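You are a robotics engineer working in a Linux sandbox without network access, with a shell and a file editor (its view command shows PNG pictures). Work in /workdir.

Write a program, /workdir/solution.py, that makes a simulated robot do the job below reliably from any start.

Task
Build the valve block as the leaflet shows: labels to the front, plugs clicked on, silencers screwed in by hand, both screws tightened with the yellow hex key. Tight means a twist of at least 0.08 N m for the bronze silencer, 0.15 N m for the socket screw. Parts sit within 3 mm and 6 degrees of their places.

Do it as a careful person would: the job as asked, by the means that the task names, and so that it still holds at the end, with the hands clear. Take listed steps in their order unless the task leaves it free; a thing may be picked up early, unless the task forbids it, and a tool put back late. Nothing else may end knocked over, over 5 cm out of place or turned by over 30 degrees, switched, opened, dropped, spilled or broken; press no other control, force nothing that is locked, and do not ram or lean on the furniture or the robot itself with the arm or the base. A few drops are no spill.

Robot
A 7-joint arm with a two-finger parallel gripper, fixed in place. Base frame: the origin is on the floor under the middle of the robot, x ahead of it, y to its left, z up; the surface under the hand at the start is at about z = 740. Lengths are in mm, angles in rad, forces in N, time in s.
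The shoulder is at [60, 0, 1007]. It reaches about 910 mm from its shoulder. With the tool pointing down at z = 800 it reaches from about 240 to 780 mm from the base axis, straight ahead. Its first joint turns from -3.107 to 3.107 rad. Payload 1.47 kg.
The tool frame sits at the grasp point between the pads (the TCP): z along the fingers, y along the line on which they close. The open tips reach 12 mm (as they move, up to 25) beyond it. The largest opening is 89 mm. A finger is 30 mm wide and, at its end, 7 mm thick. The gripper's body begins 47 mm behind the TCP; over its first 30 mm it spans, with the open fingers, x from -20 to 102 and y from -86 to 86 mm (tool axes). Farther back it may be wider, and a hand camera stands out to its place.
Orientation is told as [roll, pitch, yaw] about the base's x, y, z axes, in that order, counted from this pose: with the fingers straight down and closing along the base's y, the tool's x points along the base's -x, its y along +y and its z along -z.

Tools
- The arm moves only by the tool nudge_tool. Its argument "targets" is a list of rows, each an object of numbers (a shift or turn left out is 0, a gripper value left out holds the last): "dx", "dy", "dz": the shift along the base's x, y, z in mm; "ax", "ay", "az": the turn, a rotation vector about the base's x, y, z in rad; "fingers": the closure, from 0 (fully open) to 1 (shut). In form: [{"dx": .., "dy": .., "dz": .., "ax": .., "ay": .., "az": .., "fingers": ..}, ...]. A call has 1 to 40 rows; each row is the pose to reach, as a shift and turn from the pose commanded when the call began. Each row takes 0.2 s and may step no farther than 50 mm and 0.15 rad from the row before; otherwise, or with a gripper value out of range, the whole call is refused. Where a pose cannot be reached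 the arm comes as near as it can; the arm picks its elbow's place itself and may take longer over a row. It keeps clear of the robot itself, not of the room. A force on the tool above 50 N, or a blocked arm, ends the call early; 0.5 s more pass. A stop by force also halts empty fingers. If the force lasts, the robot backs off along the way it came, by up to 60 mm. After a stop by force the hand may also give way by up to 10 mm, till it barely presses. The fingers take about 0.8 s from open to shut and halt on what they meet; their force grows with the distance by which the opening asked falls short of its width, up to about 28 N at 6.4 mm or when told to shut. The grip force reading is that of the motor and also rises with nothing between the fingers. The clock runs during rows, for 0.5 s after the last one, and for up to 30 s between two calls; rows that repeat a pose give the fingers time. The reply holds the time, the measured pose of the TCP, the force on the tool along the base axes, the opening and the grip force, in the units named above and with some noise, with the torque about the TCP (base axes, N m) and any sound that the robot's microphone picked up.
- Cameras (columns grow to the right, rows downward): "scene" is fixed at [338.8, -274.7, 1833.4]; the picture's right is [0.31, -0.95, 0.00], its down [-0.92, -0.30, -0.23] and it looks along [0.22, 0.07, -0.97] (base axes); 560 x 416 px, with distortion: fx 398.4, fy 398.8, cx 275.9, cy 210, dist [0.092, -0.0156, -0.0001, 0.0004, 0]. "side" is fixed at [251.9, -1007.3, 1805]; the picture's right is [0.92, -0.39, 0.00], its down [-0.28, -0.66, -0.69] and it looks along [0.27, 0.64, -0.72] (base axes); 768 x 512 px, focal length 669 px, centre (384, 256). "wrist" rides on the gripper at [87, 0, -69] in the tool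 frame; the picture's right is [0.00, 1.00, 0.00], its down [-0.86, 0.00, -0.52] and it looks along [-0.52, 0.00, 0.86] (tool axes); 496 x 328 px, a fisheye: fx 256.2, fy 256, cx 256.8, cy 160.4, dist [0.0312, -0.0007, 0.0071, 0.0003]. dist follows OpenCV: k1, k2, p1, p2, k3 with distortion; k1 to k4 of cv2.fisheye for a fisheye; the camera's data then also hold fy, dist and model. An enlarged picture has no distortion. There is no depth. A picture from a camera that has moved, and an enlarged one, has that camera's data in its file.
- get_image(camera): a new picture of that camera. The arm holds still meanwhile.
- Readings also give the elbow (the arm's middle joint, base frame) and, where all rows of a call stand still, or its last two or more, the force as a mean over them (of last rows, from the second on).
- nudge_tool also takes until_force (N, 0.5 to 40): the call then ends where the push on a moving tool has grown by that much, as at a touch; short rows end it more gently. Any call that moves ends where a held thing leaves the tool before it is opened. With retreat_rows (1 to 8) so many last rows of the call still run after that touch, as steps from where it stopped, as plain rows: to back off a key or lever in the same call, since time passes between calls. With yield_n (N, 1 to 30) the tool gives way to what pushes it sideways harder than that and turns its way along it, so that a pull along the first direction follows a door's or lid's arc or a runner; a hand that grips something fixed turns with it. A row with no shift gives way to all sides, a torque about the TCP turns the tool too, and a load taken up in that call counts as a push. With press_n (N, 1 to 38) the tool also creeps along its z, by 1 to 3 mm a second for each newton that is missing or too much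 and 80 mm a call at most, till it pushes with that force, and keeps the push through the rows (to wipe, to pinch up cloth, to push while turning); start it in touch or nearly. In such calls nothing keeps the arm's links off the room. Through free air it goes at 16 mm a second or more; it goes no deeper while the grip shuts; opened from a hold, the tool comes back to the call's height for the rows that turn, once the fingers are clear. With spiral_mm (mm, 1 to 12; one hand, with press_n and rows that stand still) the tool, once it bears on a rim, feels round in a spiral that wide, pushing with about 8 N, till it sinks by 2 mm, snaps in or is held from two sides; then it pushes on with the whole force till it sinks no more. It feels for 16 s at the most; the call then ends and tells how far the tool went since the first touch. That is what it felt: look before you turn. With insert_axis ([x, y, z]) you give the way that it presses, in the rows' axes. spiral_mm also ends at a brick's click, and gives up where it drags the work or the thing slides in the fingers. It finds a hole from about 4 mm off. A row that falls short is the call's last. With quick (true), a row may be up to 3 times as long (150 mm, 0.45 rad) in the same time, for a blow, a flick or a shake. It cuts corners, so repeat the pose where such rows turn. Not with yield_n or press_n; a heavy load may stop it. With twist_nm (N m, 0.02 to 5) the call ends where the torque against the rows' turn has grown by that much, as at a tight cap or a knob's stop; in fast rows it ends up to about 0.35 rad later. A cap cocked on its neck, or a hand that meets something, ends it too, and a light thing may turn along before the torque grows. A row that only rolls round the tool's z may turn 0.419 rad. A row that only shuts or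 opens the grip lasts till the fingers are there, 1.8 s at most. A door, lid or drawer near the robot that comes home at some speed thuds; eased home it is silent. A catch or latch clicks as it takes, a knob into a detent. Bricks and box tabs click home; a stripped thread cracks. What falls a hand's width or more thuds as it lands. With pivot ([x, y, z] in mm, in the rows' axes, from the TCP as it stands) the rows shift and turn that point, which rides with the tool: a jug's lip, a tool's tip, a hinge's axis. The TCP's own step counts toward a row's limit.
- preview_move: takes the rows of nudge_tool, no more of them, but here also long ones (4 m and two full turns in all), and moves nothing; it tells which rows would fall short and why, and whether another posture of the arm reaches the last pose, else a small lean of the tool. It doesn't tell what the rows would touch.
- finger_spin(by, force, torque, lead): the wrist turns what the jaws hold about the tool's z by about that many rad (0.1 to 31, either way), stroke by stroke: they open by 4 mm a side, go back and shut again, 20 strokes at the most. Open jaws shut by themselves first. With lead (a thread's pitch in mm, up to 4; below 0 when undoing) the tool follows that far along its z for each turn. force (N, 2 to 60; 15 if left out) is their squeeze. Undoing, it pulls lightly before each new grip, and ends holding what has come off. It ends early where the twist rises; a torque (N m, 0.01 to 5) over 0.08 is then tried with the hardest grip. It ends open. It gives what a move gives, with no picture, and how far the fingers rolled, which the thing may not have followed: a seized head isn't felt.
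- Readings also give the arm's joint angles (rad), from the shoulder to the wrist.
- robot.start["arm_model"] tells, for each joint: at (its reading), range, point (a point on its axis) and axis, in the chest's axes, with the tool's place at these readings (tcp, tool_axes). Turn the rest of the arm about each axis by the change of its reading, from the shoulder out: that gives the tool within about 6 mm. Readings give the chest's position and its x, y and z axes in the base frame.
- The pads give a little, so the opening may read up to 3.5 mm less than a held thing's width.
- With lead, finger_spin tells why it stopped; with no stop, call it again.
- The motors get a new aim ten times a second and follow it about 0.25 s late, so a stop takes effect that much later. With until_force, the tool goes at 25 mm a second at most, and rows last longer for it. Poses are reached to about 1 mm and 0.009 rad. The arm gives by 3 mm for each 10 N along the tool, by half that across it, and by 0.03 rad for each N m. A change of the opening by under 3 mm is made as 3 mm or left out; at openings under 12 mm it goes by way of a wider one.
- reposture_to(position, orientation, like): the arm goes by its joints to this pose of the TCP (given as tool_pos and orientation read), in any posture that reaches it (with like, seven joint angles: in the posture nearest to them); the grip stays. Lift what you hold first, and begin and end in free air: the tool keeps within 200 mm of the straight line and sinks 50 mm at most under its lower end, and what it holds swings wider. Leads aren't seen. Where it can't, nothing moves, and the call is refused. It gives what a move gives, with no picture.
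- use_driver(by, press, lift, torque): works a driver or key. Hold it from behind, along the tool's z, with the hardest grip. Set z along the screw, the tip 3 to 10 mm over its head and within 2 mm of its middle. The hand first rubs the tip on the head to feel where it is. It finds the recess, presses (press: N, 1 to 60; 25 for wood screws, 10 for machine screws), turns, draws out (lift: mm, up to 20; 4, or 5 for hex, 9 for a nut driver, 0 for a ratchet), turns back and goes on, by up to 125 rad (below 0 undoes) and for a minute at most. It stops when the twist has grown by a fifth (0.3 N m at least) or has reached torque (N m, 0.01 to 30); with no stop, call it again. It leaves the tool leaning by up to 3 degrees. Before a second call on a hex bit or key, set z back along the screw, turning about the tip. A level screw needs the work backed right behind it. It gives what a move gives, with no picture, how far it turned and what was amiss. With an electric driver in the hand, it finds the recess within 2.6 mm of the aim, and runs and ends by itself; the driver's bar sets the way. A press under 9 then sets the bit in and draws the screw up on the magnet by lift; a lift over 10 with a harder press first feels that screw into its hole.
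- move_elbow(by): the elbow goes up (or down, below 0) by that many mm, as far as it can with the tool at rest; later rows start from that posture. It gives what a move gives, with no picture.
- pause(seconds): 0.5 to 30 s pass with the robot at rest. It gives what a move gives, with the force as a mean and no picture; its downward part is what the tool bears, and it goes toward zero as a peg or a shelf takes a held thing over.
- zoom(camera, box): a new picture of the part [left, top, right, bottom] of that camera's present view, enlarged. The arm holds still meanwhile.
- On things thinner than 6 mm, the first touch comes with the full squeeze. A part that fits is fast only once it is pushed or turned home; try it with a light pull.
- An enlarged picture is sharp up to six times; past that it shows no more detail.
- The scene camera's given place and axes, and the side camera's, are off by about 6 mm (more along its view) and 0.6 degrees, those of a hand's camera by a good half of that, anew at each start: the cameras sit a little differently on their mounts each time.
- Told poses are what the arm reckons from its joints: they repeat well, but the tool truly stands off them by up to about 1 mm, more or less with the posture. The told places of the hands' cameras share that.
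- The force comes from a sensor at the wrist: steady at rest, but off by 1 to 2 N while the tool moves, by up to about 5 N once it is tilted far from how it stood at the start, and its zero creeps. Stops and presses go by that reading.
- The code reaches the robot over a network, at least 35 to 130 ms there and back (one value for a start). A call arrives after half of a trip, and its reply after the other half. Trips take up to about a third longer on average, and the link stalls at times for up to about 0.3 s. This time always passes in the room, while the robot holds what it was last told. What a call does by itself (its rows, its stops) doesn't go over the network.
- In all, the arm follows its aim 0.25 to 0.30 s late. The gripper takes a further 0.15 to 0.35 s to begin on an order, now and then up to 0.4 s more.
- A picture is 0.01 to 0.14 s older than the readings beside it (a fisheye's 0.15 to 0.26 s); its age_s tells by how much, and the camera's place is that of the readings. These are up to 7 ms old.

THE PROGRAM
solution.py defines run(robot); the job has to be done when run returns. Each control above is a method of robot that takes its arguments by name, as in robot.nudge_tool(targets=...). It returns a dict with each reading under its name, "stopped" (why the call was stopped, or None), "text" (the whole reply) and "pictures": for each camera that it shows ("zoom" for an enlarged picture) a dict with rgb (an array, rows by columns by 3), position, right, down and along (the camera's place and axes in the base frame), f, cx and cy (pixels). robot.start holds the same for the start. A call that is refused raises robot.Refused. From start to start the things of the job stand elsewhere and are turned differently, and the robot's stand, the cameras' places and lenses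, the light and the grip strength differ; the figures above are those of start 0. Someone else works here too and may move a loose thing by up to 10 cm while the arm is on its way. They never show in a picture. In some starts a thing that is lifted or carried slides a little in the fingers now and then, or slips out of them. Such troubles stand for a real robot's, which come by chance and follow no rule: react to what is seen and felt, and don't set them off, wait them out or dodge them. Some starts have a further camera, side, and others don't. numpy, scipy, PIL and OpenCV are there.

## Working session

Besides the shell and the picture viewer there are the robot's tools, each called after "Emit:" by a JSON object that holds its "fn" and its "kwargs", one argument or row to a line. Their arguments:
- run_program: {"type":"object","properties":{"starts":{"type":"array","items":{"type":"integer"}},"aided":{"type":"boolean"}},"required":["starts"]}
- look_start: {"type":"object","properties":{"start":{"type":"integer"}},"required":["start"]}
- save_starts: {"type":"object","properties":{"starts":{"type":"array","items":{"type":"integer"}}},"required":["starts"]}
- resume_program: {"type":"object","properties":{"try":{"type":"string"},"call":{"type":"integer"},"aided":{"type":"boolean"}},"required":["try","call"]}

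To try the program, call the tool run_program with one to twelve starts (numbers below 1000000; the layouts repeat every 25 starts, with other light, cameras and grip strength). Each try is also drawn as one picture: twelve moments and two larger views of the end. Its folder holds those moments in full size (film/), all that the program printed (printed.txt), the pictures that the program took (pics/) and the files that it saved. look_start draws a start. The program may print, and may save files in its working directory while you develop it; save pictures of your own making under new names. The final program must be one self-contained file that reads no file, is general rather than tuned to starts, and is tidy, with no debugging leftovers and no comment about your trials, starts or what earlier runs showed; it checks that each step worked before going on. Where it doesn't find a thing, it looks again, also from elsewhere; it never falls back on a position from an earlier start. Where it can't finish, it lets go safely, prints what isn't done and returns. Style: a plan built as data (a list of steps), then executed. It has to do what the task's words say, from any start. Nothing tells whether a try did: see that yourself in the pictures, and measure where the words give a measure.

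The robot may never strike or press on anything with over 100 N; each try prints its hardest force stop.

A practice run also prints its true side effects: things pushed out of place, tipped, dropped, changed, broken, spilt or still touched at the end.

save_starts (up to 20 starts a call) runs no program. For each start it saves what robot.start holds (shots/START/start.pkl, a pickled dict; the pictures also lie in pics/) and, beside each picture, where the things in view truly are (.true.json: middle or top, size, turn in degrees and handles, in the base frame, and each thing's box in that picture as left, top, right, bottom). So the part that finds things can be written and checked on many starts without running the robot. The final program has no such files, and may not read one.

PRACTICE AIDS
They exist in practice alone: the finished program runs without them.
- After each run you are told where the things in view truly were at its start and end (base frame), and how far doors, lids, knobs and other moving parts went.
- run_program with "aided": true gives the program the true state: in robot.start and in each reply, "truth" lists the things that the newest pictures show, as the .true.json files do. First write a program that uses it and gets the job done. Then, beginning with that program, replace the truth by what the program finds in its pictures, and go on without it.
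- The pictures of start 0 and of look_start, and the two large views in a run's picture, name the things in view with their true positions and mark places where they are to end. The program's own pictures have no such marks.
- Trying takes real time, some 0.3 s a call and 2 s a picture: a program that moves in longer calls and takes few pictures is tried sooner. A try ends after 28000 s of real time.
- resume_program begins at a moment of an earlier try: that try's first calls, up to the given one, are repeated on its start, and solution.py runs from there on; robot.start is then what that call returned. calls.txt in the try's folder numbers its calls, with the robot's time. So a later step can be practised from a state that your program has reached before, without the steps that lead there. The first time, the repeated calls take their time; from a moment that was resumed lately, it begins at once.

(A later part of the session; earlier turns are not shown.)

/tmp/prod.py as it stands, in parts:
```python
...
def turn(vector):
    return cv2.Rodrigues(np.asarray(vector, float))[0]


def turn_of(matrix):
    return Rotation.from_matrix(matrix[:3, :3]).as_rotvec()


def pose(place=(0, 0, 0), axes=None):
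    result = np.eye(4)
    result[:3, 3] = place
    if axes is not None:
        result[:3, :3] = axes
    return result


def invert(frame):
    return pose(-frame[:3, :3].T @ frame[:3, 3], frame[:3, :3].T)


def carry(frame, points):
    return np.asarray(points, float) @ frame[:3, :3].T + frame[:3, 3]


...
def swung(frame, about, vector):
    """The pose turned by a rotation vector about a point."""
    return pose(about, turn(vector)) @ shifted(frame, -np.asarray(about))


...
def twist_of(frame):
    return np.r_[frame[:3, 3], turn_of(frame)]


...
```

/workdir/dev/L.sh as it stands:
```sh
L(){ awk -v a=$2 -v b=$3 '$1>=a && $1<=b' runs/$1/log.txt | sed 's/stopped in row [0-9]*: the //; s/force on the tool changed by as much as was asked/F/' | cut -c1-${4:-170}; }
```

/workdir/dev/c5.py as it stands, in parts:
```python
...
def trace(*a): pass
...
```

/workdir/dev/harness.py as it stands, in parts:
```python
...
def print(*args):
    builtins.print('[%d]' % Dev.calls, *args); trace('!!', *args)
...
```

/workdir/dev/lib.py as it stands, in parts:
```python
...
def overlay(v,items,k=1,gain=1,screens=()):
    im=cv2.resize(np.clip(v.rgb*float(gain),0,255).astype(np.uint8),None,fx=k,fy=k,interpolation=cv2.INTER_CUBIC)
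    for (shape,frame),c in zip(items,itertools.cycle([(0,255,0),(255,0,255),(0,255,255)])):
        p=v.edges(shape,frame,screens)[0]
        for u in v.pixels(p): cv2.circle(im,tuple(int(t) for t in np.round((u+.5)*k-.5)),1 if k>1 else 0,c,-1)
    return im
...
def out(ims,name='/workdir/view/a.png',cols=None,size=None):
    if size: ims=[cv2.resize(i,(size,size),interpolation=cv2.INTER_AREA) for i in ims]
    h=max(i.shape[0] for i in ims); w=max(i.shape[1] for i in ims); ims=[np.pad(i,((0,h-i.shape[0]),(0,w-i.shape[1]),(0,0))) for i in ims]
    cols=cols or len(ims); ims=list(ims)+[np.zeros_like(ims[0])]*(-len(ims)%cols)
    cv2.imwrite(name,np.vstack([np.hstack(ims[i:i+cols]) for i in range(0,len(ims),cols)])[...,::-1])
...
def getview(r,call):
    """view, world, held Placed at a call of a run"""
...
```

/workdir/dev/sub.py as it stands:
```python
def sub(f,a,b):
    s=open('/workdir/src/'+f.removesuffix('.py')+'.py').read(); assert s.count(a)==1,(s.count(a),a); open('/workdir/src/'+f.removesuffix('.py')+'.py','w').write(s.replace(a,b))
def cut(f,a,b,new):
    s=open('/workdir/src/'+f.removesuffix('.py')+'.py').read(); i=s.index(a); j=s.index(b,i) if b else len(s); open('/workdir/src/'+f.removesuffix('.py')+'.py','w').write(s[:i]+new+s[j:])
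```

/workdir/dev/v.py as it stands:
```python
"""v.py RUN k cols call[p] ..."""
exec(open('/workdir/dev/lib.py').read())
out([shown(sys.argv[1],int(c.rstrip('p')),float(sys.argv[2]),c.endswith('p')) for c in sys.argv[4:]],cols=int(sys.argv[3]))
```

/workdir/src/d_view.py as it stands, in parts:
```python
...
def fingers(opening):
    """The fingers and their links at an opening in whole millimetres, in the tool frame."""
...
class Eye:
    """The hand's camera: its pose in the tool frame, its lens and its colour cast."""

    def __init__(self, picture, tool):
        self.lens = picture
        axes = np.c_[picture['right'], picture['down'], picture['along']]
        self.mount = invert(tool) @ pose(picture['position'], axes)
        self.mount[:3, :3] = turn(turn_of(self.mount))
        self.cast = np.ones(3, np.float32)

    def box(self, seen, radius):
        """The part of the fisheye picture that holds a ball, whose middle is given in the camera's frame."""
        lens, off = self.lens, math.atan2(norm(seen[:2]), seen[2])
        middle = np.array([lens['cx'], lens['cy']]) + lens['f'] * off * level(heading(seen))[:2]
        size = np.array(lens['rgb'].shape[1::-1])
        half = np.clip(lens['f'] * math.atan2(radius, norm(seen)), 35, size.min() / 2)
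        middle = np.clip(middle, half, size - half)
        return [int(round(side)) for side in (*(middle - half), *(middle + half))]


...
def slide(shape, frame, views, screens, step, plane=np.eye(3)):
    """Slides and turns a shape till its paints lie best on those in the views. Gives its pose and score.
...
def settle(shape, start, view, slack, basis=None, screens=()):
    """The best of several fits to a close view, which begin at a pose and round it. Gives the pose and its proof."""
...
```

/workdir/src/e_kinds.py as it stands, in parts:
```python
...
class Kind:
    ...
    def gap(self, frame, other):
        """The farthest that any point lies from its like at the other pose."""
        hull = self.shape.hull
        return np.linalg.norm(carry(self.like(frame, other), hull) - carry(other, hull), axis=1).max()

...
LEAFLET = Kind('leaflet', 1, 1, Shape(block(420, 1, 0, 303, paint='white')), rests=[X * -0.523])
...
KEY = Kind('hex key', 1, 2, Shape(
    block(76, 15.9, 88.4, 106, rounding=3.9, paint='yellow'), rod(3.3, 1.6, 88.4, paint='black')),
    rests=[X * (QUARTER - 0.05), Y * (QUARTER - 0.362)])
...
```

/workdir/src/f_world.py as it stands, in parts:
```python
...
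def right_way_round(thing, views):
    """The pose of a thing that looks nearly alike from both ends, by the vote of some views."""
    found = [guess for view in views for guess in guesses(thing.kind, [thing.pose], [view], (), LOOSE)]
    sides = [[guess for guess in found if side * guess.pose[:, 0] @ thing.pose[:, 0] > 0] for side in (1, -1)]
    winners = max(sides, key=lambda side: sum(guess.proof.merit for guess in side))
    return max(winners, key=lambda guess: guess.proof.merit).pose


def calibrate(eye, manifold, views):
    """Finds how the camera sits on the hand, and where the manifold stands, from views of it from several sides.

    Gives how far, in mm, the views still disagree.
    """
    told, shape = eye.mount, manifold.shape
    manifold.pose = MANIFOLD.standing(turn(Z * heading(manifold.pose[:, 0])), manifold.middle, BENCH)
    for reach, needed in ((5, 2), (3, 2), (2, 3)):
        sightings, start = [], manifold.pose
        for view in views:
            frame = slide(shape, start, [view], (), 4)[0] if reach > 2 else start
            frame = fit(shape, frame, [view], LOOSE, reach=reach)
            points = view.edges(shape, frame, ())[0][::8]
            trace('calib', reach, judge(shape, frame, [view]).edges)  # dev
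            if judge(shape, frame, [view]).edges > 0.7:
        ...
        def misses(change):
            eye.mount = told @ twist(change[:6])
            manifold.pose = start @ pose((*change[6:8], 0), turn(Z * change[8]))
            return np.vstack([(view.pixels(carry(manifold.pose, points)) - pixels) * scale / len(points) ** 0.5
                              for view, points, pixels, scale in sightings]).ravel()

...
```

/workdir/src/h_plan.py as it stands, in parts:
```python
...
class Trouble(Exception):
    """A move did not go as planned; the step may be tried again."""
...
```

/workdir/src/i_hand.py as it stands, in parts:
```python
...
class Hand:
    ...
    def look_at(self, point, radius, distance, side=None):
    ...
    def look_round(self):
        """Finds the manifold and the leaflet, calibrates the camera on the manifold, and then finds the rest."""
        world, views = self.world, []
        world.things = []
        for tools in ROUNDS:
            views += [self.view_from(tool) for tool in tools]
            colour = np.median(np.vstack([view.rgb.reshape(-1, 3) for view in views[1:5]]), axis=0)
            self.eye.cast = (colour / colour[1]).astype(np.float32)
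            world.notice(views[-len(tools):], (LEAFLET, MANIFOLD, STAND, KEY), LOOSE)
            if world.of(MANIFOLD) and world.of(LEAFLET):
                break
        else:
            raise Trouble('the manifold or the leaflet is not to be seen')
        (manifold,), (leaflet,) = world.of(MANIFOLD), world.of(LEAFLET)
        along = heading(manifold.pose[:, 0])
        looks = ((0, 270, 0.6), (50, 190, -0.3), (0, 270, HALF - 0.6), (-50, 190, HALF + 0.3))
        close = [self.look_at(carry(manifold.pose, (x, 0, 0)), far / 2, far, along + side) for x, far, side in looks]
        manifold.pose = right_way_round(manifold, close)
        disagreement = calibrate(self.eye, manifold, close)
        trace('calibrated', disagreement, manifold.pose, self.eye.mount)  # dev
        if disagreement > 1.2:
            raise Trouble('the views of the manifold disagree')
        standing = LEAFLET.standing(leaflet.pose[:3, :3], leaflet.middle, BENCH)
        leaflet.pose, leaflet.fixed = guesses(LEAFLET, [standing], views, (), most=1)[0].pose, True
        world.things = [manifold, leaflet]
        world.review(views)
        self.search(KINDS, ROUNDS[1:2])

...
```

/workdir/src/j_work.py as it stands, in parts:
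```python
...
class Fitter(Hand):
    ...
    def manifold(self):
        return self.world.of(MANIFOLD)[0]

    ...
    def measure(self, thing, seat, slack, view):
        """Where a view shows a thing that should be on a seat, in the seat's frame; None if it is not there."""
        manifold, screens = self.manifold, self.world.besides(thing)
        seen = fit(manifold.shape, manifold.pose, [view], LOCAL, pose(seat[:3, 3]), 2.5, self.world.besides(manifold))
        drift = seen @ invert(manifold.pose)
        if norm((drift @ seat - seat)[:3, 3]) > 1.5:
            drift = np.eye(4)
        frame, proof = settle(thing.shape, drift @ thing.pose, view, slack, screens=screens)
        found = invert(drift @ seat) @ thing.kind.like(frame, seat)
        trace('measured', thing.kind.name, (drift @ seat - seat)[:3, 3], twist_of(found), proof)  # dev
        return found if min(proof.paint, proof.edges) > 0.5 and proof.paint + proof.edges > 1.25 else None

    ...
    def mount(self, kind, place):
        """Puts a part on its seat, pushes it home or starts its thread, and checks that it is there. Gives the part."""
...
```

```bash
cd /workdir; . dev/L.sh; L 039_start209 575 606 210; echo; L 039_start209 635 995 190 | grep -v " base \| over " | awk 'NR<=25 || NR>=NF*0+170' | head -80; python3 dev/v.py 039_start209 0.8 4 $(L 039_start209 585 600 | grep " held " | awk '{print $1}')
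```

```text
 575 1108.8 over [0. 0. 0.] [-0.69 -0.66  7.9 ]
 576 1110.2 tap [0. 0. 0.] [-0.49 -0.63  7.3 ] [ 0.1 -0.1  0.5]
 579 1112.2 base manifold [ 0.48  0.16 -0.  ] P(a3459 s0.38 p1.00 e0.94 m750)
 579 1112.2 tip -0.020 120.901
 579 1112.2 held 0 [ 1.02 -0.05  0.  ][ 0.001 -0.011 -0.001] P(a2962 s0.91 p0.90 e0.88 m446) P(a2962 s0.91 p0.90 e0.88 m446)
 581 1114.6 over [0.  0.3 0. ] [0.18 0.81 7.31]
 582 1116.4 tap [0.  0.3 0. ] [-0.36 -0.09  2.5 ] [ 0.5 -0.5 -1.7]
 588 1125.4 base manifold [0.13 0.16 0.02] P(a7405 s0.70 p0.98 e0.98 m1440)
 588 1125.4 tip -0.350 -26.332
 588 1125.4 held 0 [-6.39  0.41  0.2 ][ 0.001  0.066 -0.   ] P(a2155 s0.67 p0.87 e0.11 m-41) P(a2155 s0.67 p0.87 e0.11 m-41)
 590 1129.4 over [0.3 0.3 0. ] [-0.13 -0.2   7.96]
 591 1131.8 tap [0.3 0.3 0. ] [0.28 0.93 0.66] [ 0.3 -0.1  0.1]
 592 1139.0 wind 3.171 -0.010 [0.2 0.1 0. ] None
 597 1145.3 base manifold [ 0.5  -0.24 -0.02] P(a3384 s0.37 p1.00 e0.95 m676)
 597 1145.3 tip -0.350 -20.893
 597 1145.3 held 0 [-4.44  0.48  0.09][ 0.001  0.046 -0.   ] P(a2629 s0.82 p0.79 e0.18 m-19) P(a2629 s0.82 p0.79 e0.18 m-19)
 599 1147.7 over [0. 0. 0.] [0.38 0.46 7.09]
 600 1150.3 tap [0. 0. 0.] [ 0.68  0.19 -3.71] [-0.2 -0.3 -0.4]
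 601 1157.0 wind 2.739 0.001 [ 0.2 -0.2 -0.4] torque grew by the amount asked
 602 1158.0 wind 2.819 0.074 [-6.2 -0.6 -0.4] None
 603 1159.1 wind 2.899 0.081 [-6.9 -0.1  1.1] None
 604 1160.1 wind 2.979 0.079 [-7.7  0.5  1.1] None
 605 1161.3 >> heard: thud
 605 1161.3 >> held thing left the tool
 606 1162.3 !! tighten the right screw with the key: the hex key slipped out of the fingers

 635 1218.2 tip 0.045 123.626
 635 1218.2 held 0 [-0.81  0.01  0.05][-0.002  0.008  0.001] P(a1496 s0.72 p0.94 e0.98 m408) P(a1496 s0.72 p0.94 e0.98 m408)
 638 1223.2 rim -0.074 F
 641 1225.2 tip -0.005 119.653
 641 1225.2 held 0 [-0.08 -0.25  0.  ][ 0.     0.001 -0.004] P(a1957 s0.94 p0.96 e0.97 m457) P(a1957 s0.94 p0.96 e0.97 m457)
 644 1229.2 tap [0. 0. 0.] [-0.14 -0.02  4.95] [ 0.2 -0.1  0.3]
 650 1236.1 tip 0.000 61.001
 650 1236.1 held 0 [ 0.17 -0.21 -0.  ][ 0.002 -0.002 -0.006] P(a1493 s0.72 p0.96 e0.88 m357) P(a1493 s0.72 p0.96 e0.88 m357)
 653 1241.4 tap [0.3 0.  0. ] [ 0.51 -0.6   4.81] [ 0.  -0.2  0.5]
 659 1248.2 tip -0.005 69.693
 659 1248.2 held 0 [ 0.18 -0.01 -0.  ][ 0.    -0.002 -0.005] P(a1495 s0.72 p0.95 e0.89 m361) P(a1495 s0.72 p0.95 e0.89 m361)
 662 1253.6 tap [0.  0.6 0. ] [-0.05  0.83  4.9 ] [ 0.1 -0.2  0.6]
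 668 1260.9 tip -0.005 65.298
 668 1260.9 held 0 [ 0.13 -0.16 -0.  ][ 0.004 -0.001 -0.001] P(a1491 s0.72 p0.96 e0.74 m276) P(a1491 s0.72 p0.96 e0.74 m276)
 671 1266.1 tap [-0.6 -0.3  0. ] [-0.14 -0.04  4.84] [0.3 0.1 0.5]
 677 1273.0 tip 0.000 70.758
 677 1273.0 held 0 [-0.02  0.13 -0.  ][ 0.002  0.    -0.   ] P(a1494 s0.72 p0.96 e0.82 m319) P(a1494 s0.72 p0.96 e0.82 m319)
 680 1278.3 tap [1.2 0.3 0. ] [1.59 0.98 4.92] [ 0.4 -0.1  0.4]
 686 1285.2 tip -0.005 69.850
 686 1285.2 held 0 [0.11 0.14 0.  ][ 0.001 -0.001 -0.   ] P(a1491 s0.72 p0.96 e0.83 m326) P(a1491 s0.72 p0.96 e0.83 m326)
 689 1290.5 tap [-0.9 -0.6  0. ] [-0.78 -1.11  4.95] [ 0.2 -0.1  0.3]
 695 1297.4 tip -0.005 67.727
 695 1297.4 held 0 [0.04 0.14 0.01][-0.001 -0.    -0.001] P(a1490 s0.72 p0.96 e0.83 m328) P(a1490 s0.72 p0.96 e0.83 m328)
 698 1302.5 tap [-1.2  0.3  0. ] [-1.6   0.23  4.99] [0.3 0.1 0.3]
 704 1309.3 tip 0.000 24.337
```

View /workdir/view/a.png

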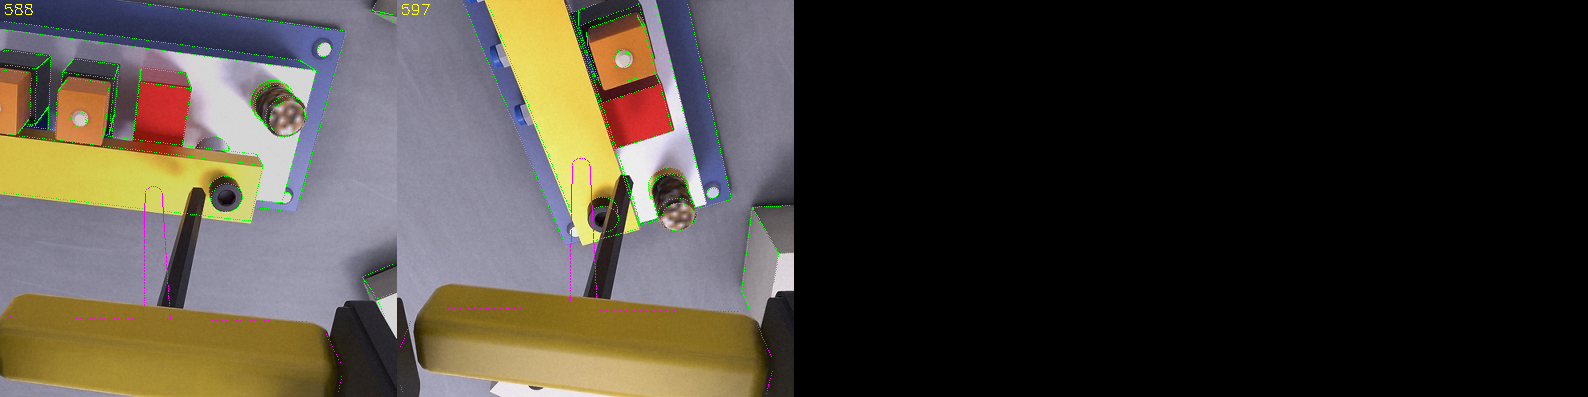

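```bash
cd /workdir; . dev/L.sh; L 039_start209 700 995 190 | grep " tap \| wind \|!!\|measured\|====" | cut -c1-110; python3 dev/v.py 039_start209 0.8 4 641 650 659 668 677 686 695 704; for r in runs/03[5-9]_start*; do echo $r $(awk '/==== step 20/{a=1} /==== step 22/{a=0} a&&/ tap /{n++} a&&/pick hex/{s=s" "$(NF-2)$(NF-1)} END{print n, s}' $r/log.txt); done
```

```text
 707 1314.6 tap [0.9 0.  0. ] [ 1.43 -0.79  4.73] [ 0.2 -0.2  0.4]
 716 1326.8 tap [0.9 0.3 0. ] [1.1  0.29 5.13] [ 0.2 -0.1  0.3]
 725 1339.1 tap [-0.6  1.2  0. ] [-0.32  0.72  5.01] [0.1 0.2 0.2]
 734 1351.2 tap [ 0.3 -1.5  0. ] [ 0.6  -1.57  4.97] [ 0.3 -0.1  0.5]
 738 1357.8 wind 0.363 -0.023 [0.4 0.3 0.1] torque grew by the amount asked
 739 1358.8 wind 0.443 0.136 [2.2 0.7 0.1] None
 740 1359.8 wind 0.523 0.119 [ 2.3  1.  -0.1] None
 741 1360.8 wind 0.603 0.119 [ 2.8  1.  -0.3] None
 742 1361.9 wind 0.683 0.120 [ 4.   0.4 -1. ] None
 750 1370.7 tap [0. 0. 0.] [0.37 0.73 4.74] [ 0.  -0.1  0.6]
 759 1383.3 tap [ 0.  -0.3  0. ] [0.62 0.34 4.82] [ 0.5 -0.1  0.3]
 768 1396.0 tap [-0.3 -0.3  0. ] [ 0.32 -0.29  4.69] [0.  0.1 0.7]
 777 1408.2 tap [-0.6  0.   0. ] [-0.23  0.14  4.88] [ 0.1 -0.1  0.5]
 786 1420.8 tap [-0.6 -0.6  0. ] [-0.41  0.17  4.94] [0.1 0.2 0.7]
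 795 1433.0 tap [-0.6 -0.9  0. ] [-0.24 -0.69  5.1 ] [0.2 0.  0.5]
 804 1445.2 tap [-1.2  0.6  0. ] [-1.2   1.37  5.37] [0.4 0.1 0.8]
 813 1457.2 tap [ 0.9 -0.9  0. ] [ 1.46 -1.18  5.33] [-0.1  0.   0.7]
 822 1469.3 tap [-1.5 -0.3  0. ] [-1.89 -0.5   4.96] [0.6 0.1 0.6]
 834 1485.0 tap [0. 0. 0.] [-0.51 -0.09  5.29] [0.3 0.1 0.8]
 843 1497.1 tap [0.3 0.  0. ] [ 0.47 -0.14  5.21] [ 0.4 -0.1  0.4]
 852 1509.2 tap [0.  0.6 0. ] [0.19 0.29 5.36] [0.4 0.1 0.4]
 861 1521.3 tap [ 0.  -0.9  0. ] [ 0.07 -0.8   5.15] [0.7 0.2 0.5]
 873 1537.2 tap [0. 0. 0.] [0.57 0.68 5.36] [0.3 0.1 0.5]
 882 1549.5 tap [ 0.  -0.3  0. ] [-0.17 -1.16  4.98] [0.5 0.1 0.6]
 891 1561.8 tap [-0.3  0.   0. ] [ 0.37 -0.42  5.37] [ 0.1 -0.1  0.8]
 900 1574.2 tap [-0.6  0.3  0. ] [-0.29  0.31  5.25] [ 0.3 -0.1  0.5]
 909 1586.3 tap [-0.9  0.   0. ] [-0.29 -0.26  5.51] [0.4 0.  0.7]
 921 1601.3 tap [0. 0. 0.] [-0.05  0.35  5.46] [ 0.3 -0.1  0.7]
 930 1613.6 tap [ 0.  -0.3  0. ] [0.47 0.15 5.44] [ 0.5 -0.3  0.8]
 939 1625.9 tap [-0.3 -0.6  0. ] [-0.15 -0.8   5.35] [ 0.5 -0.1  0.6]
 948 1637.9 tap [-0.9  0.   0. ] [-1.02 -0.2   8.39] [ 0.2 -0.2  0.9]
 954 1645.1 tap [ 0.9 -0.6  0. ] [0.9  0.4  4.86] [ 0.4 -0.1  0.4]
 963 1657.5 tap [-0.6  0.9  0. ] [-0.5   0.79  4.96] [ 0.4 -0.4  0.8]
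 972 1669.8 tap [ 0.9 -0.9  0. ] [ 1.48 -0.68  4.88] [ 0.4 -0.2  0.6]
 981 1682.0 tap [ 0.3 -0.9  0. ] [ 0.08 -1.79  3.62] [-0.3 -0.4  0. ]
 993 1697.2 tap [0. 0. 0.] [ 0.01 -0.21  4.48] [0.4 0.  0.5]
runs/035_start112
runs/035_start113
runs/035_start114
runs/035_start115
runs/036_start116
runs/036_start123
runs/037_start201 6 zz-1.00>
runs/037_start212 5 zz-1.00>
runs/037_start213 7 zz-1.00>
runs/037_start214 10 zz-0.98>
runs/037_start215
runs/037_start216 5 zz-1.00>
runs/037_start223 8 zz-0.97>
runs/037_start224 7 zz-0.97>
runs/038_start215
runs/039_start202 9 zz-1.00>
runs/039_start203 18 zz-0.94> zz-0.71>
runs/039_start204 6 zz-1.00>
runs/039_start206 6 zz-1.00>
runs/039_start207 6 zz-1.00>
runs/039_start208 4 zz-0.98>
runs/039_start209 48 zz-1.00> -0.39zz zz-0.71> zz-0.71>
runs/039_start210
runs/039_start211 8 zz-0.91>
runs/039_start217 2 zz-0.94>
runs/039_start218 6 zz-1.00>
runs/039_start225 11 zz-0.91>
```

View /workdir/view/a.png

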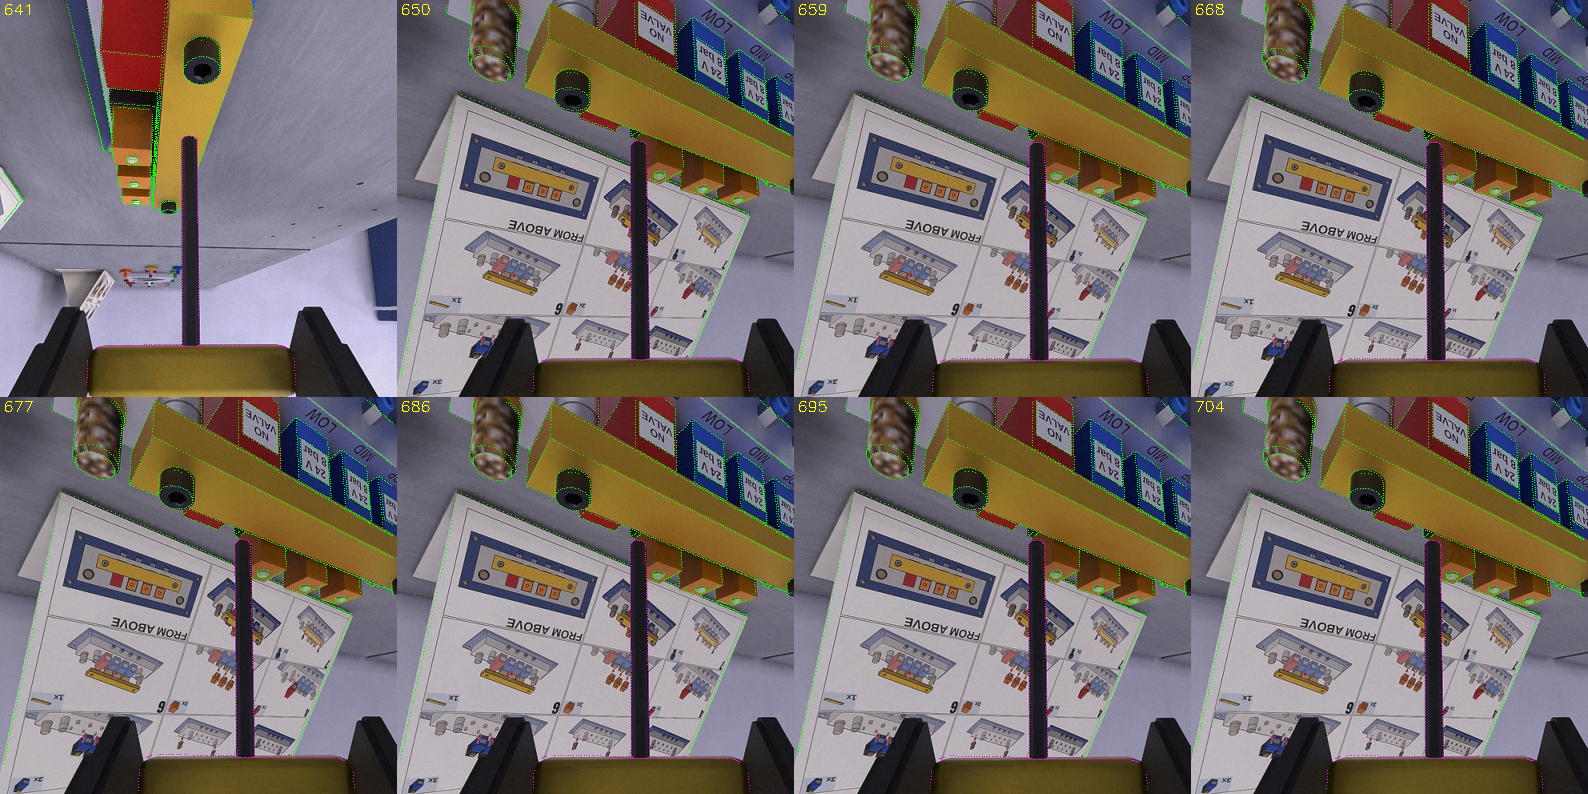

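```bash
cd /workdir; cat dev/sub.py; cat > dev/e40.py <<'E'
exec(open('/workdir/dev/sub.py').read())
# calibration
sub('d_view.py','''        self.mount[:3, :3] = turn(turn_of(self.mount))
        self.cast = np.ones(3, np.float32)
''','''        self.mount[:3, :3] = turn(turn_of(self.mount))
        self.told, self.cast = self.mount, np.ones(3, np.float32)
''')
sub('d_view.py','''"""The hand's camera: its pose in the tool frame, its lens and its colour cast."""''',
 '''"""The hand's camera: its pose in the tool frame, as told and as calibrated, its lens and its colour cast."""''')
sub('f_world.py','''    told, shape = eye.mount, manifold.shape
''','''    shape = manifold.shape
''')
sub('f_world.py','eye.mount = told @ twist','eye.mount = eye.told @ twist')
cut('i_hand.py','''        close = [self.look_at(carry(manifold.pose, (x, 0, 0))''','''        standing = LEAFLET''','''        for allowed in (0.55, 1.2):
            close = [self.look_at(carry(manifold.pose, X * x), far / 2, far, along + side) for x, far, side in looks]
            manifold.pose = right_way_round(manifold, close)
            disagreement = calibrate(self.eye, manifold, close)
            trace('calibrated', disagreement, manifold.pose, self.eye.mount)  # dev
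            if disagreement < allowed:
                break
        else:
            raise Trouble('the views of the manifold disagree')
''')
sub('j_work.py','''        return found if min(proof.paint, proof.edges) > 0.5 and proof.paint + proof.edges > 1.25 else None''',
'''        return found if proof.paint > 0.5 and proof.paint + proof.edges > (1.25 if proof.edges > 0.5 else 1.35) else None''')
E
grep -n "def cut" -A8 dev/sub.py; grep -h " held " runs/03[5-9]*/log.txt >/dev/null; for r in runs/03[79]_start*; do awk '/==== step 20/{a=1} a&&/ held /{print $NF, $(NF-1)}' $r/log.txt; done | awk '{print substr($2,2,3)}' | sort | uniq -c
```

```text
def sub(f,a,b):
    s=open('/workdir/src/'+f.removesuffix('.py')+'.py').read(); assert s.count(a)==1,(s.count(a),a); open('/workdir/src/'+f.removesuffix('.py')+'.py','w').write(s.replace(a,b))
def cut(f,a,b,new):
    s=open('/workdir/src/'+f.removesuffix('.py')+'.py').read(); i=s.index(a); j=s.index(b,i) if b else len(s); open('/workdir/src/'+f.removesuffix('.py')+'.py','w').write(s[:i]+new+s[j:])
3:def cut(f,a,b,new):
4-    s=open('/workdir/src/'+f.removesuffix('.py')+'.py').read(); i=s.index(a); j=s.index(b,i) if b else len(s); open('/workdir/src/'+f.removesuffix('.py')+'.py','w').write(s[:i]+new+s[j:])
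      9 0.1
      3 0.2
      2 0.3
      3 0.4
     25 0.5
     24 0.6
     48 0.7
     68 0.8
     80 0.9
      1 he
```

```bash
cd /workdir; for r in runs/03[79]_start*; do awk -v r=$r '/==== step 20/{a=1} a&&/ held /&&substr($(NF-1),2,4)+0<0.56{print r, $0}' $r/log.txt; done | cut -c6-140; . dev/L.sh; L 039_start203 640 807 170 | grep -v " base \| over \| wind " | head -70
```

```text
037_start201 1154 1832.1 held 0 [ 0.31 -1.5  -1.42][-0.004 -0.015  0.011] P(a3030 s0.97 p0.79 e0.36 m77) P(a3030 s0.97 p0.79 e0.36 m77)
037_start214  670 1243.5 held 0 [-0.22 -0.14  0.  ][0.002 0.002 0.001] P(a2897 s0.91 p0.82 e0.55 m215) P(a2897 s0.91 p0.82 e0.55 m215)
039_start202  655 1224.5 held 0 [4.86 2.05 0.11][ 0.007 -0.05  -0.009] P(a2081 s0.65 p0.92 e0.26 m57) P(a2081 s0.65 p0.92 e0.26 m57)
039_start202  661 1232.0 held 0 [-0.85  1.49  0.03][ 0.005  0.009 -0.007] P(a2937 s0.92 p0.87 e0.34 m125) P(a2937 s0.92 p0.87 e0.34 m12
039_start203  531 1045.3 held 0 [-1.26  0.23  0.  ][0.002 0.013 0.003] P(a2756 s0.85 p0.78 e0.54 m180) P(a2756 s0.85 p0.78 e0.54 m180)
039_start203  576 1109.0 held 0 [-0.25 -0.19  0.  ][ 0.     0.003 -0.001] P(a2915 s0.90 p0.76 e0.50 m153) P(a2915 s0.90 p0.76 e0.50 m15
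039_start203  615 1162.8 held 0 [ 0.11 -0.62  0.02][ 0.005 -0.001  0.001] P(a2762 s0.93 p0.82 e0.16 m-17) P(a2762 s0.93 p0.82 e0.16 m-1
039_start203  620 1170.5 held 0 [-3.43  0.46  0.06][ 0.002  0.035 -0.001] P(a2879 s0.95 p0.82 e0.16 m-30) P(a2879 s0.95 p0.82 e0.16 m-3
039_start203  627 1179.8 held 0 [ 0.37 -0.26 -0.  ][ 0.002 -0.004  0.002] P(a2722 s0.87 p0.68 e0.12 m-132) P(a2722 s0.87 p0.68 e0.12 m-
039_start203  636 1199.5 held 0 [-0.48  0.39 -0.01][ 0.003  0.005 -0.   ] P(a2755 s0.88 p0.69 e0.16 m-98) P(a2755 s0.88 p0.69 e0.16 m-9
039_start203  645 1218.4 held 0 [ 0.78  0.38 -0.01][ 0.006 -0.008  0.003] P(a2728 s0.88 p0.70 e0.19 m-70) P(a2728 s0.88 p0.70 e0.19 m-7
039_start203  654 1236.8 held 0 [ 0.33  0.92 -0.12][-0.01  -0.004  0.003] P(a2581 s0.87 p0.75 e0.22 m-23) P(a2581 s0.87 p0.75 e0.22 m-2
039_start203  659 1242.6 held 0 [-4.82  1.19  0.07][ 0.002  0.05  -0.002] P(a2607 s0.85 p0.73 e0.20 m-56) P(a2607 s0.85 p0.73 e0.20 m-5
039_start203  668 1252.8 held 0 [-3.81  1.57  1.04][-0.002  0.04   0.003] P(a2905 s0.88 p0.62 e0.19 m-124) P(a2905 s0.88 p0.62 e0.19 m-
039_start203  673 1260.9 held 0 [-0.67  0.37  1.73][0.    0.019 0.005] P(a2909 s0.88 p0.63 e0.15 m-146) P(a2909 s0.88 p0.63 e0.15 m-146
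039_start209  588 1125.4 held 0 [-6.39  0.41  0.2 ][ 0.001  0.066 -0.   ] P(a2155 s0.67 p0.87 e0.11 m-41) P(a2155 s0.67 p0.87 e0.11 m-4
039_start209  597 1145.3 held 0 [-4.44  0.48  0.09][ 0.001  0.046 -0.   ] P(a2629 s0.82 p0.79 e0.18 m-19) P(a2629 s0.82 p0.79 e0.18 m-1
039_start209  605 1161.3 >> stopped in row 2: the held thing left the tool
039_start211  527  994.5 held 0 [-0.88 -0.3   0.  ][-0.003  0.009  0.   ] P(a2723 s0.89 p0.97 e0.51 m263) P(a2723 s0.89 p0.97 e0.51 m26
039_start211  533 1001.5 held 0 [-0.09 -0.25 -0.  ][0.002 0.001 0.005] P(a2727 s0.89 p0.97 e0.55 m285) P(a2727 s0.89 p0.97 e0.55 m285)
039_start211  542 1012.6 held 0 [ 0.12 -0.01 -0.  ][ 0.002 -0.001  0.008] P(a2726 s0.89 p0.97 e0.53 m272) P(a2726 s0.89 p0.97 e0.53 m27
039_start225  536 1058.4 held 0 [-0.26  0.04  0.01][-0.     0.003  0.   ] P(a870 s0.59 p0.92 e0.53 m84) P(a870 s0.59 p0.92 e0.53 m84)
039_start225  545 1069.4 held 0 [ 0.03 -0.17 -0.  ][ 0.001 -0.    -0.003] P(a922 s0.62 p0.91 e0.54 m91) P(a922 s0.62 p0.91 e0.54 m91)
039_start225  565 1099.1 held 0 [ 2.15  0.12 -0.03][ 0.001 -0.022 -0.003] P(a917 s0.61 p0.91 e0.51 m79) P(a917 s0.61 p0.91 e0.51 m79)
039_start225  574 1111.5 held 0 [ 2.55 -0.01 -0.03][ 0.001 -0.026 -0.002] P(a845 s0.56 p0.90 e0.55 m85) P(a845 s0.56 p0.90 e0.55 m85)
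039_start225  583 1124.4 held 0 [-0.28  0.29  0.01][ 0.     0.003 -0.001] P(a806 s0.56 p0.90 e0.41 m33) P(a806 s0.56 p0.90 e0.41 m33)
039_start225  594 1142.9 held 0 [-0.46  0.35 -0.  ][ 0.     0.005 -0.001] P(a907 s0.62 p0.89 e0.52 m77) P(a907 s0.62 p0.89 e0.52 m77)
039_start225  604 1155.2 held 0 [-0.44  0.29 -0.  ][ 0.     0.005 -0.   ] P(a859 s0.59 p0.87 e0.49 m62) P(a859 s0.59 p0.87 e0.49 m62)
039_start225  623 1178.9 held 0 [-1.46  0.52 -0.  ][-0.     0.015  0.001] P(a692 s0.48 p0.86 e0.44 m29) P(a692 s0.48 p0.86 e0.44 m29)
039_start225  630 1186.7 held 0 [ 0.86  0.05 -0.  ][-0.    -0.009  0.   ] P(a747 s0.51 p0.88 e0.54 m70) P(a747 s0.51 p0.88 e0.54 m70)
039_start225  642 1203.2 held 0 [-0.33 -0.11 -0.  ][-0.001  0.003  0.   ] P(a749 s0.52 p0.91 e0.50 m61) P(a749 s0.52 p0.91 e0.50 m61)
039_start225  686 1251.7 held 0 [ 0.1   0.05 -0.  ][-0.    -0.001 -0.001] P(a877 s0.61 p0.93 e0.52 m85) P(a877 s0.61 p0.93 e0.52 m85)
 645 1218.4 tip -0.345 -27.541
 645 1218.4 held 0 [ 0.78  0.38 -0.01][ 0.006 -0.008  0.003] P(a2728 s0.88 p0.70 e0.19 m-70) P(a2728 s0.88 p0.70 e0.19 m-70)
 648 1223.4 tap [0. 0. 0.] [ 0.05  0.77 -2.7 ] [-0.3 -1.6 -0.2]
 654 1236.8 tip -0.100 69.990
 654 1236.8 held 0 [ 0.33  0.92 -0.12][-0.01  -0.004  0.003] P(a2581 s0.87 p0.75 e0.22 m-23) P(a2581 s0.87 p0.75 e0.22 m-23)
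 655 1238.1 !! tighten the right screw with the key: the hex key has slid in the fingers
 659 1242.6 tip -0.350 39.108
 659 1242.6 held 0 [-4.82  1.19  0.07][ 0.002  0.05  -0.002] P(a2607 s0.85 p0.73 e0.20 m-56) P(a2607 s0.85 p0.73 e0.20 m-56)
 662 1246.2 rim 14.260 F
 668 1252.8 tip 0.270 85.236
 668 1252.8 held 0 [-3.81  1.57  1.04][-0.002  0.04   0.003] P(a2905 s0.88 p0.62 e0.19 m-124) P(a2905 s0.88 p0.62 e0.19 m-124)
 669 1254.0 !! tighten the right screw with the key: the hex key has slid in the fingers
 673 1260.9 held 0 [-0.67  0.37  1.73][0.    0.019 0.005] P(a2909 s0.88 p0.63 e0.15 m-146) P(a2909 s0.88 p0.63 e0.15 m-146)
 681 1274.0 examined hex key <[ 492.7 -131.1  743.4] yaw -0.42 zz 0.05> P(a2887 s1.00 p0.88 e0.80 m415) []
 684 1280.2 examined hex key <[ 491.9 -132.5  743.9] yaw -0.42 zz 0.04> P(a2043 s1.00 p0.99 e0.88 m466) [(43, 0)]
 684 1280.2 pick hex key <[ 491.5 -133.3  743.8] yaw -0.42 zz 0.04> 76 <[ 0.  16.4 96.4] yaw 1.57 zz -0.71> None
 687 1285.1 before closing P(a2079 s1.00 p0.99 e0.93 m516) 0.918
 694 1297.1 tip 0.035 89.862
 694 1297.1 held 0 [-1.46 -0.5   0.07][-0.001  0.015  0.001] P(a1496 s0.72 p0.92 e0.95 m384) P(a1496 s0.72 p0.92 e0.95 m384)
 698 1303.5 rim -0.081 F
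 701 1305.5 tip -0.005 105.539
 701 1305.5 held 0 [-0.25  0.07  0.  ][-0.001  0.003  0.004] P(a1957 s0.94 p0.94 e0.89 m405) P(a1957 s0.94 p0.94 e0.89 m405)
 704 1309.9 tap [0. 0. 0.] [0.64 0.29 4.92] [-0.7 -2.3  0.6]
 710 1316.7 tip 0.000 74.948
 710 1316.7 held 0 [0.13 0.05 0.  ][-0.001 -0.001  0.004] P(a1403 s0.68 p0.94 e0.91 m353) P(a1403 s0.68 p0.94 e0.91 m353)
 713 1322.0 tap [-0.3  0.   0. ] [-0.19 -0.93  4.54] [-1.1 -2.1 -0.2]
 719 1329.2 tip 0.000 76.207
 719 1329.2 held 0 [ 0.05 -0.14  0.  ][ 0.001 -0.001  0.003] P(a1466 s0.71 p0.94 e0.90 m357) P(a1466 s0.71 p0.94 e0.90 m357)
 722 1334.1 tap [-0.3  0.3  0. ] [-0.14 -0.    6.52] [-0.9 -2.   0.4]
 725 1336.1 tip 0.015 90.143
 725 1336.1 held 0 [-2.45 -0.02  0.03][ 0.003  0.025 -0.001] P(a1932 s0.93 p0.95 e0.70 m296) P(a1932 s0.93 p0.95 e0.70 m296)
 728 1340.3 tap [-0.6  0.6  0. ] [-0.07  0.58  6.07] [-0.8 -2.2  0.4]
 731 1342.4 tip -0.025 104.358
 731 1342.4 held 0 [-0.56  0.18 -0.01][-0.     0.006  0.001] P(a1901 s0.91 p0.93 e0.88 m442) P(a1901 s0.91 p0.93 e0.88 m442)
 734 1346.9 tap [-1.2  0.   0. ] [-0.6   0.37  4.74] [-0.9 -1.9  0.5]
 740 1354.1 tip -0.005 82.309
 740 1354.1 held 0 [0.42 0.09 0.  ][-0.002 -0.004  0.001] P(a1515 s0.73 p0.94 e0.83 m325) P(a1515 s0.73 p0.94 e0.83 m325)
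 743 1359.4 tap [ 0.9 -0.6  0. ] [ 1.41 -0.8   4.69] [-0.5 -2.1  0.3]
 749 1366.6 tip 0.000 82.899
 749 1366.6 held 0 [ 0.14 -0.09  0.  ][-0.    -0.001  0.003] P(a1484 s0.71 p0.95 e0.89 m356) P(a1484 s0.71 p0.95 e0.89 m356)
 752 1372.0 tap [-1.2 -0.6  0. ] [-0.98 -0.47  3.52] [-0.9 -1.6  0.5]
 760 1380.1 measured screw [ 0.92  0.   -0.01] [-0.19 -0.31  0.07][ 0.  0. -0.] P(a173 s1.00 p0.75 e0.95 m76)
 760 1380.1 ==== step 22 put the key back cpu 118
 763 1384.6 held 0 [-0.01  0.03  0.9 ][0.005 0.009 0.   ] P(a1932 s0.93 p0.91 e0.82 m387) P(a1932 s0.93 p0.91 e0.82 m387)
 770 1398.9 examined hex key <[ 370.7 -277.1  743.5] yaw 1.96 zz 0.05> P(a2901 s1.00 p0.94 e0.81 m464) [(5, 0), (332, 191)]
 770 1398.9 pick hex key <[ 370.5 -277.1  743.6] yaw 1.96 zz 0.04> 76 <[ 0.  11.2 98. ] yaw -1.57 zz -0.09> <[ 330.3 -277.2  743.3] yaw 1.96 zz 0.05>
 773 1404.5 before closing P(a3263 s1.00 p0.83 e0.95 m518) 0.879
 777 1409.4 held 0 [ 0.09 -0.51  3.13][ 0.002 -0.032 -0.002] P(a2951 s0.91 p0.83 e0.56 m238) P(a2951 s0.91 p0.83 e0.56 m238)
 784 1422.3 examined hex key <[ 332.2 -276.3  743.2] yaw 1.96 zz 0.05> P(a2173 s1.00 p0.92 e0.87 m448) [(5, 0)]
 784 1422.3 pick hex key <[ 332.2 -276.3  743.2] yaw -1.18 zz 0.05> 76 <[  0.  -15.4  99.6] yaw -1.57 zz -0.87> None
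 787 1427.0 before closing P(a2338 s1.00 p0.90 e0.89 m478) 0.522
 794 1436.1 tip 0.010 102.023
 794 1436.1 held 0 [-0.54 -0.31  0.  ][-0.     0.006  0.   ] P(a410 s0.18 p0.98 e0.99 m195) P(a410 s0.18 p0.98 e0.99 m195)
 798 1441.6 rim 0.536 F
 801 1443.6 tip -0.005 87.677
 801 1443.6 held 0 [ 0.49 -0.01 -0.  ][ 0.    -0.005 -0.   ] P(a408 s0.17 p0.98 e0.99 m201) P(a408 s0.17 p0.98 e0.99 m201)
 804 1454.6 tap [0. 0. 0.] [0.42 0.66 0.2 ] [ 0.3 -1.2  0.2]
 807 1457.0 examined hex key <[ 739.9 -367.8  747.9] yaw -1.88 zz 1.00> P(a2705 s1.00 p0.92 e0.98 m480) [(0, 0), (2, 0), (2, 0)]
 807 1457.0 ==== step 23 check the finished block cpu 123
```

```bash
cd /workdir; python3 dev/e40.py; cat > dev/k11.py <<'E'
exec(open('/workdir/dev/lib.py').read())
cases=[('039_start209',588),('039_start209',597),('039_start203',615),('039_start203',620),('039_start203',627),('039_start203',659),('039_start202',655),('039_start202',661),('037_start201',1154),('039_start225',583),('039_start225',623),('039_start211',527)]
ims=[]
for r,c in cases:
    v,W,held=getview(r,c); frame=held.pose; screens=W.things; t0=time.time()
    across=v.tool[:3,1]; axes=np.c_[np.cross(across,Z),across,Z]; heart=(0,0,97)
    best,proof=settle(held.shape,frame,v,(0.02,0.5,0.02,0.004,0.02,0.004),pose(carry(frame,heart),axes),screens); b0=proof; merit=proof.merit+40
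    for side,angle in itertools.product((0,-0.1,0.1,-0.2,0.2),(0,-0.12,0.12)):
        start=swung(frame,carry(frame,heart),axes[:,0]*side+across*angle)
        start=slide(held.shape,start,[v],screens,3,np.roll(axes,-1,axis=1))[0]
        basis=pose(carry(start,heart),axes)
        slid,rival=settle(held.shape,start,v,(2,1,2,0.05,0.05,0.03),basis,screens)
        m=rival.merit-3*KEY.gap(slid,frame)
        if m>merit: best,merit,proof=slid,m,rival
    print(r,c,'%.2f %d -> %.2f %d'%(b0.edges,b0.merit,proof.edges,proof.merit),twist_of(invert(pose(carry(frame,heart),axes))@best@invert(frame)@pose(carry(frame,heart),axes)).round(2),'askew %.2f'%(invert(v.tool)@best)[1,2],'open',v.fingers.shape.hull[:,1].max(),'%.1fs'%(time.time()-t0))
    ims.append(overlay(v,[(held.shape,best),(held.shape,frame)],1,1.3))
out(ims,cols=4,size=400)
E
python3 dev/k11.py
```

```text
039_start209 588 0.11 -41 -> 1.00 529 [ 0.48  0.87 -5.15  0.18 -0.02  0.01] askew -0.18 open 93.5 5.2s
039_start209 597 0.18 -19 -> 0.99 570 [ 0.87  0.32 -5.18  0.17 -0.08  0.01] askew -0.17 open 93.5 5.6s
039_start203 615 0.16 -56 -> 0.98 563 [ 2.05  0.47 -7.05  0.13  0.01  0.01] askew -0.14 open 93.5 3.1s
039_start203 620 0.16 -30 -> 0.99 573 [ 1.1   1.39 -7.17  0.13  0.14 -0.  ] askew -0.14 open 93.5 3.0s
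039_start203 627 0.12 -132 -> 1.00 580 [  1.38   0.88 -14.86   0.11   0.11  -0.01] askew -0.14 open 93.5 5.3s
039_start203 659 0.20 -56 -> 0.82 460 [ -1.44  -5.47 -12.62  -0.07   0.14  -0.05] askew -0.01 open 93.0 6.3s
039_start202 655 0.26 57 -> 0.99 435 [-0.98  1.26  0.75  0.05 -0.01 -0.02] askew -0.05 open 93.5 3.7s
039_start202 661 0.34 128 -> 0.99 533 [ 0.82 -0.39 -0.36  0.04  0.05 -0.03] askew -0.05 open 93.5 4.0s
037_start201 1154 0.36 77 -> 0.93 557 [ 4.73  0.32  0.51 -0.   -0.    0.03] askew 0.03 open 93.0 6.2s
039_start225 583 0.85 194 -> 0.85 194 [ 0.01  1.74  0.   -0.   -0.04  0.  ] askew 0.00 open 63.0 4.1s
039_start225 623 0.44 29 -> 0.92 224 [ 2.95 -0.52 -3.73 -0.   -0.04  0.01] askew -0.01 open 63.0 2.1s
039_start211 527 0.51 263 -> 0.98 523 [-0.68 -0.21  0.   -0.   -0.    0.  ] askew 0.00 open 93.0 5.0s
```

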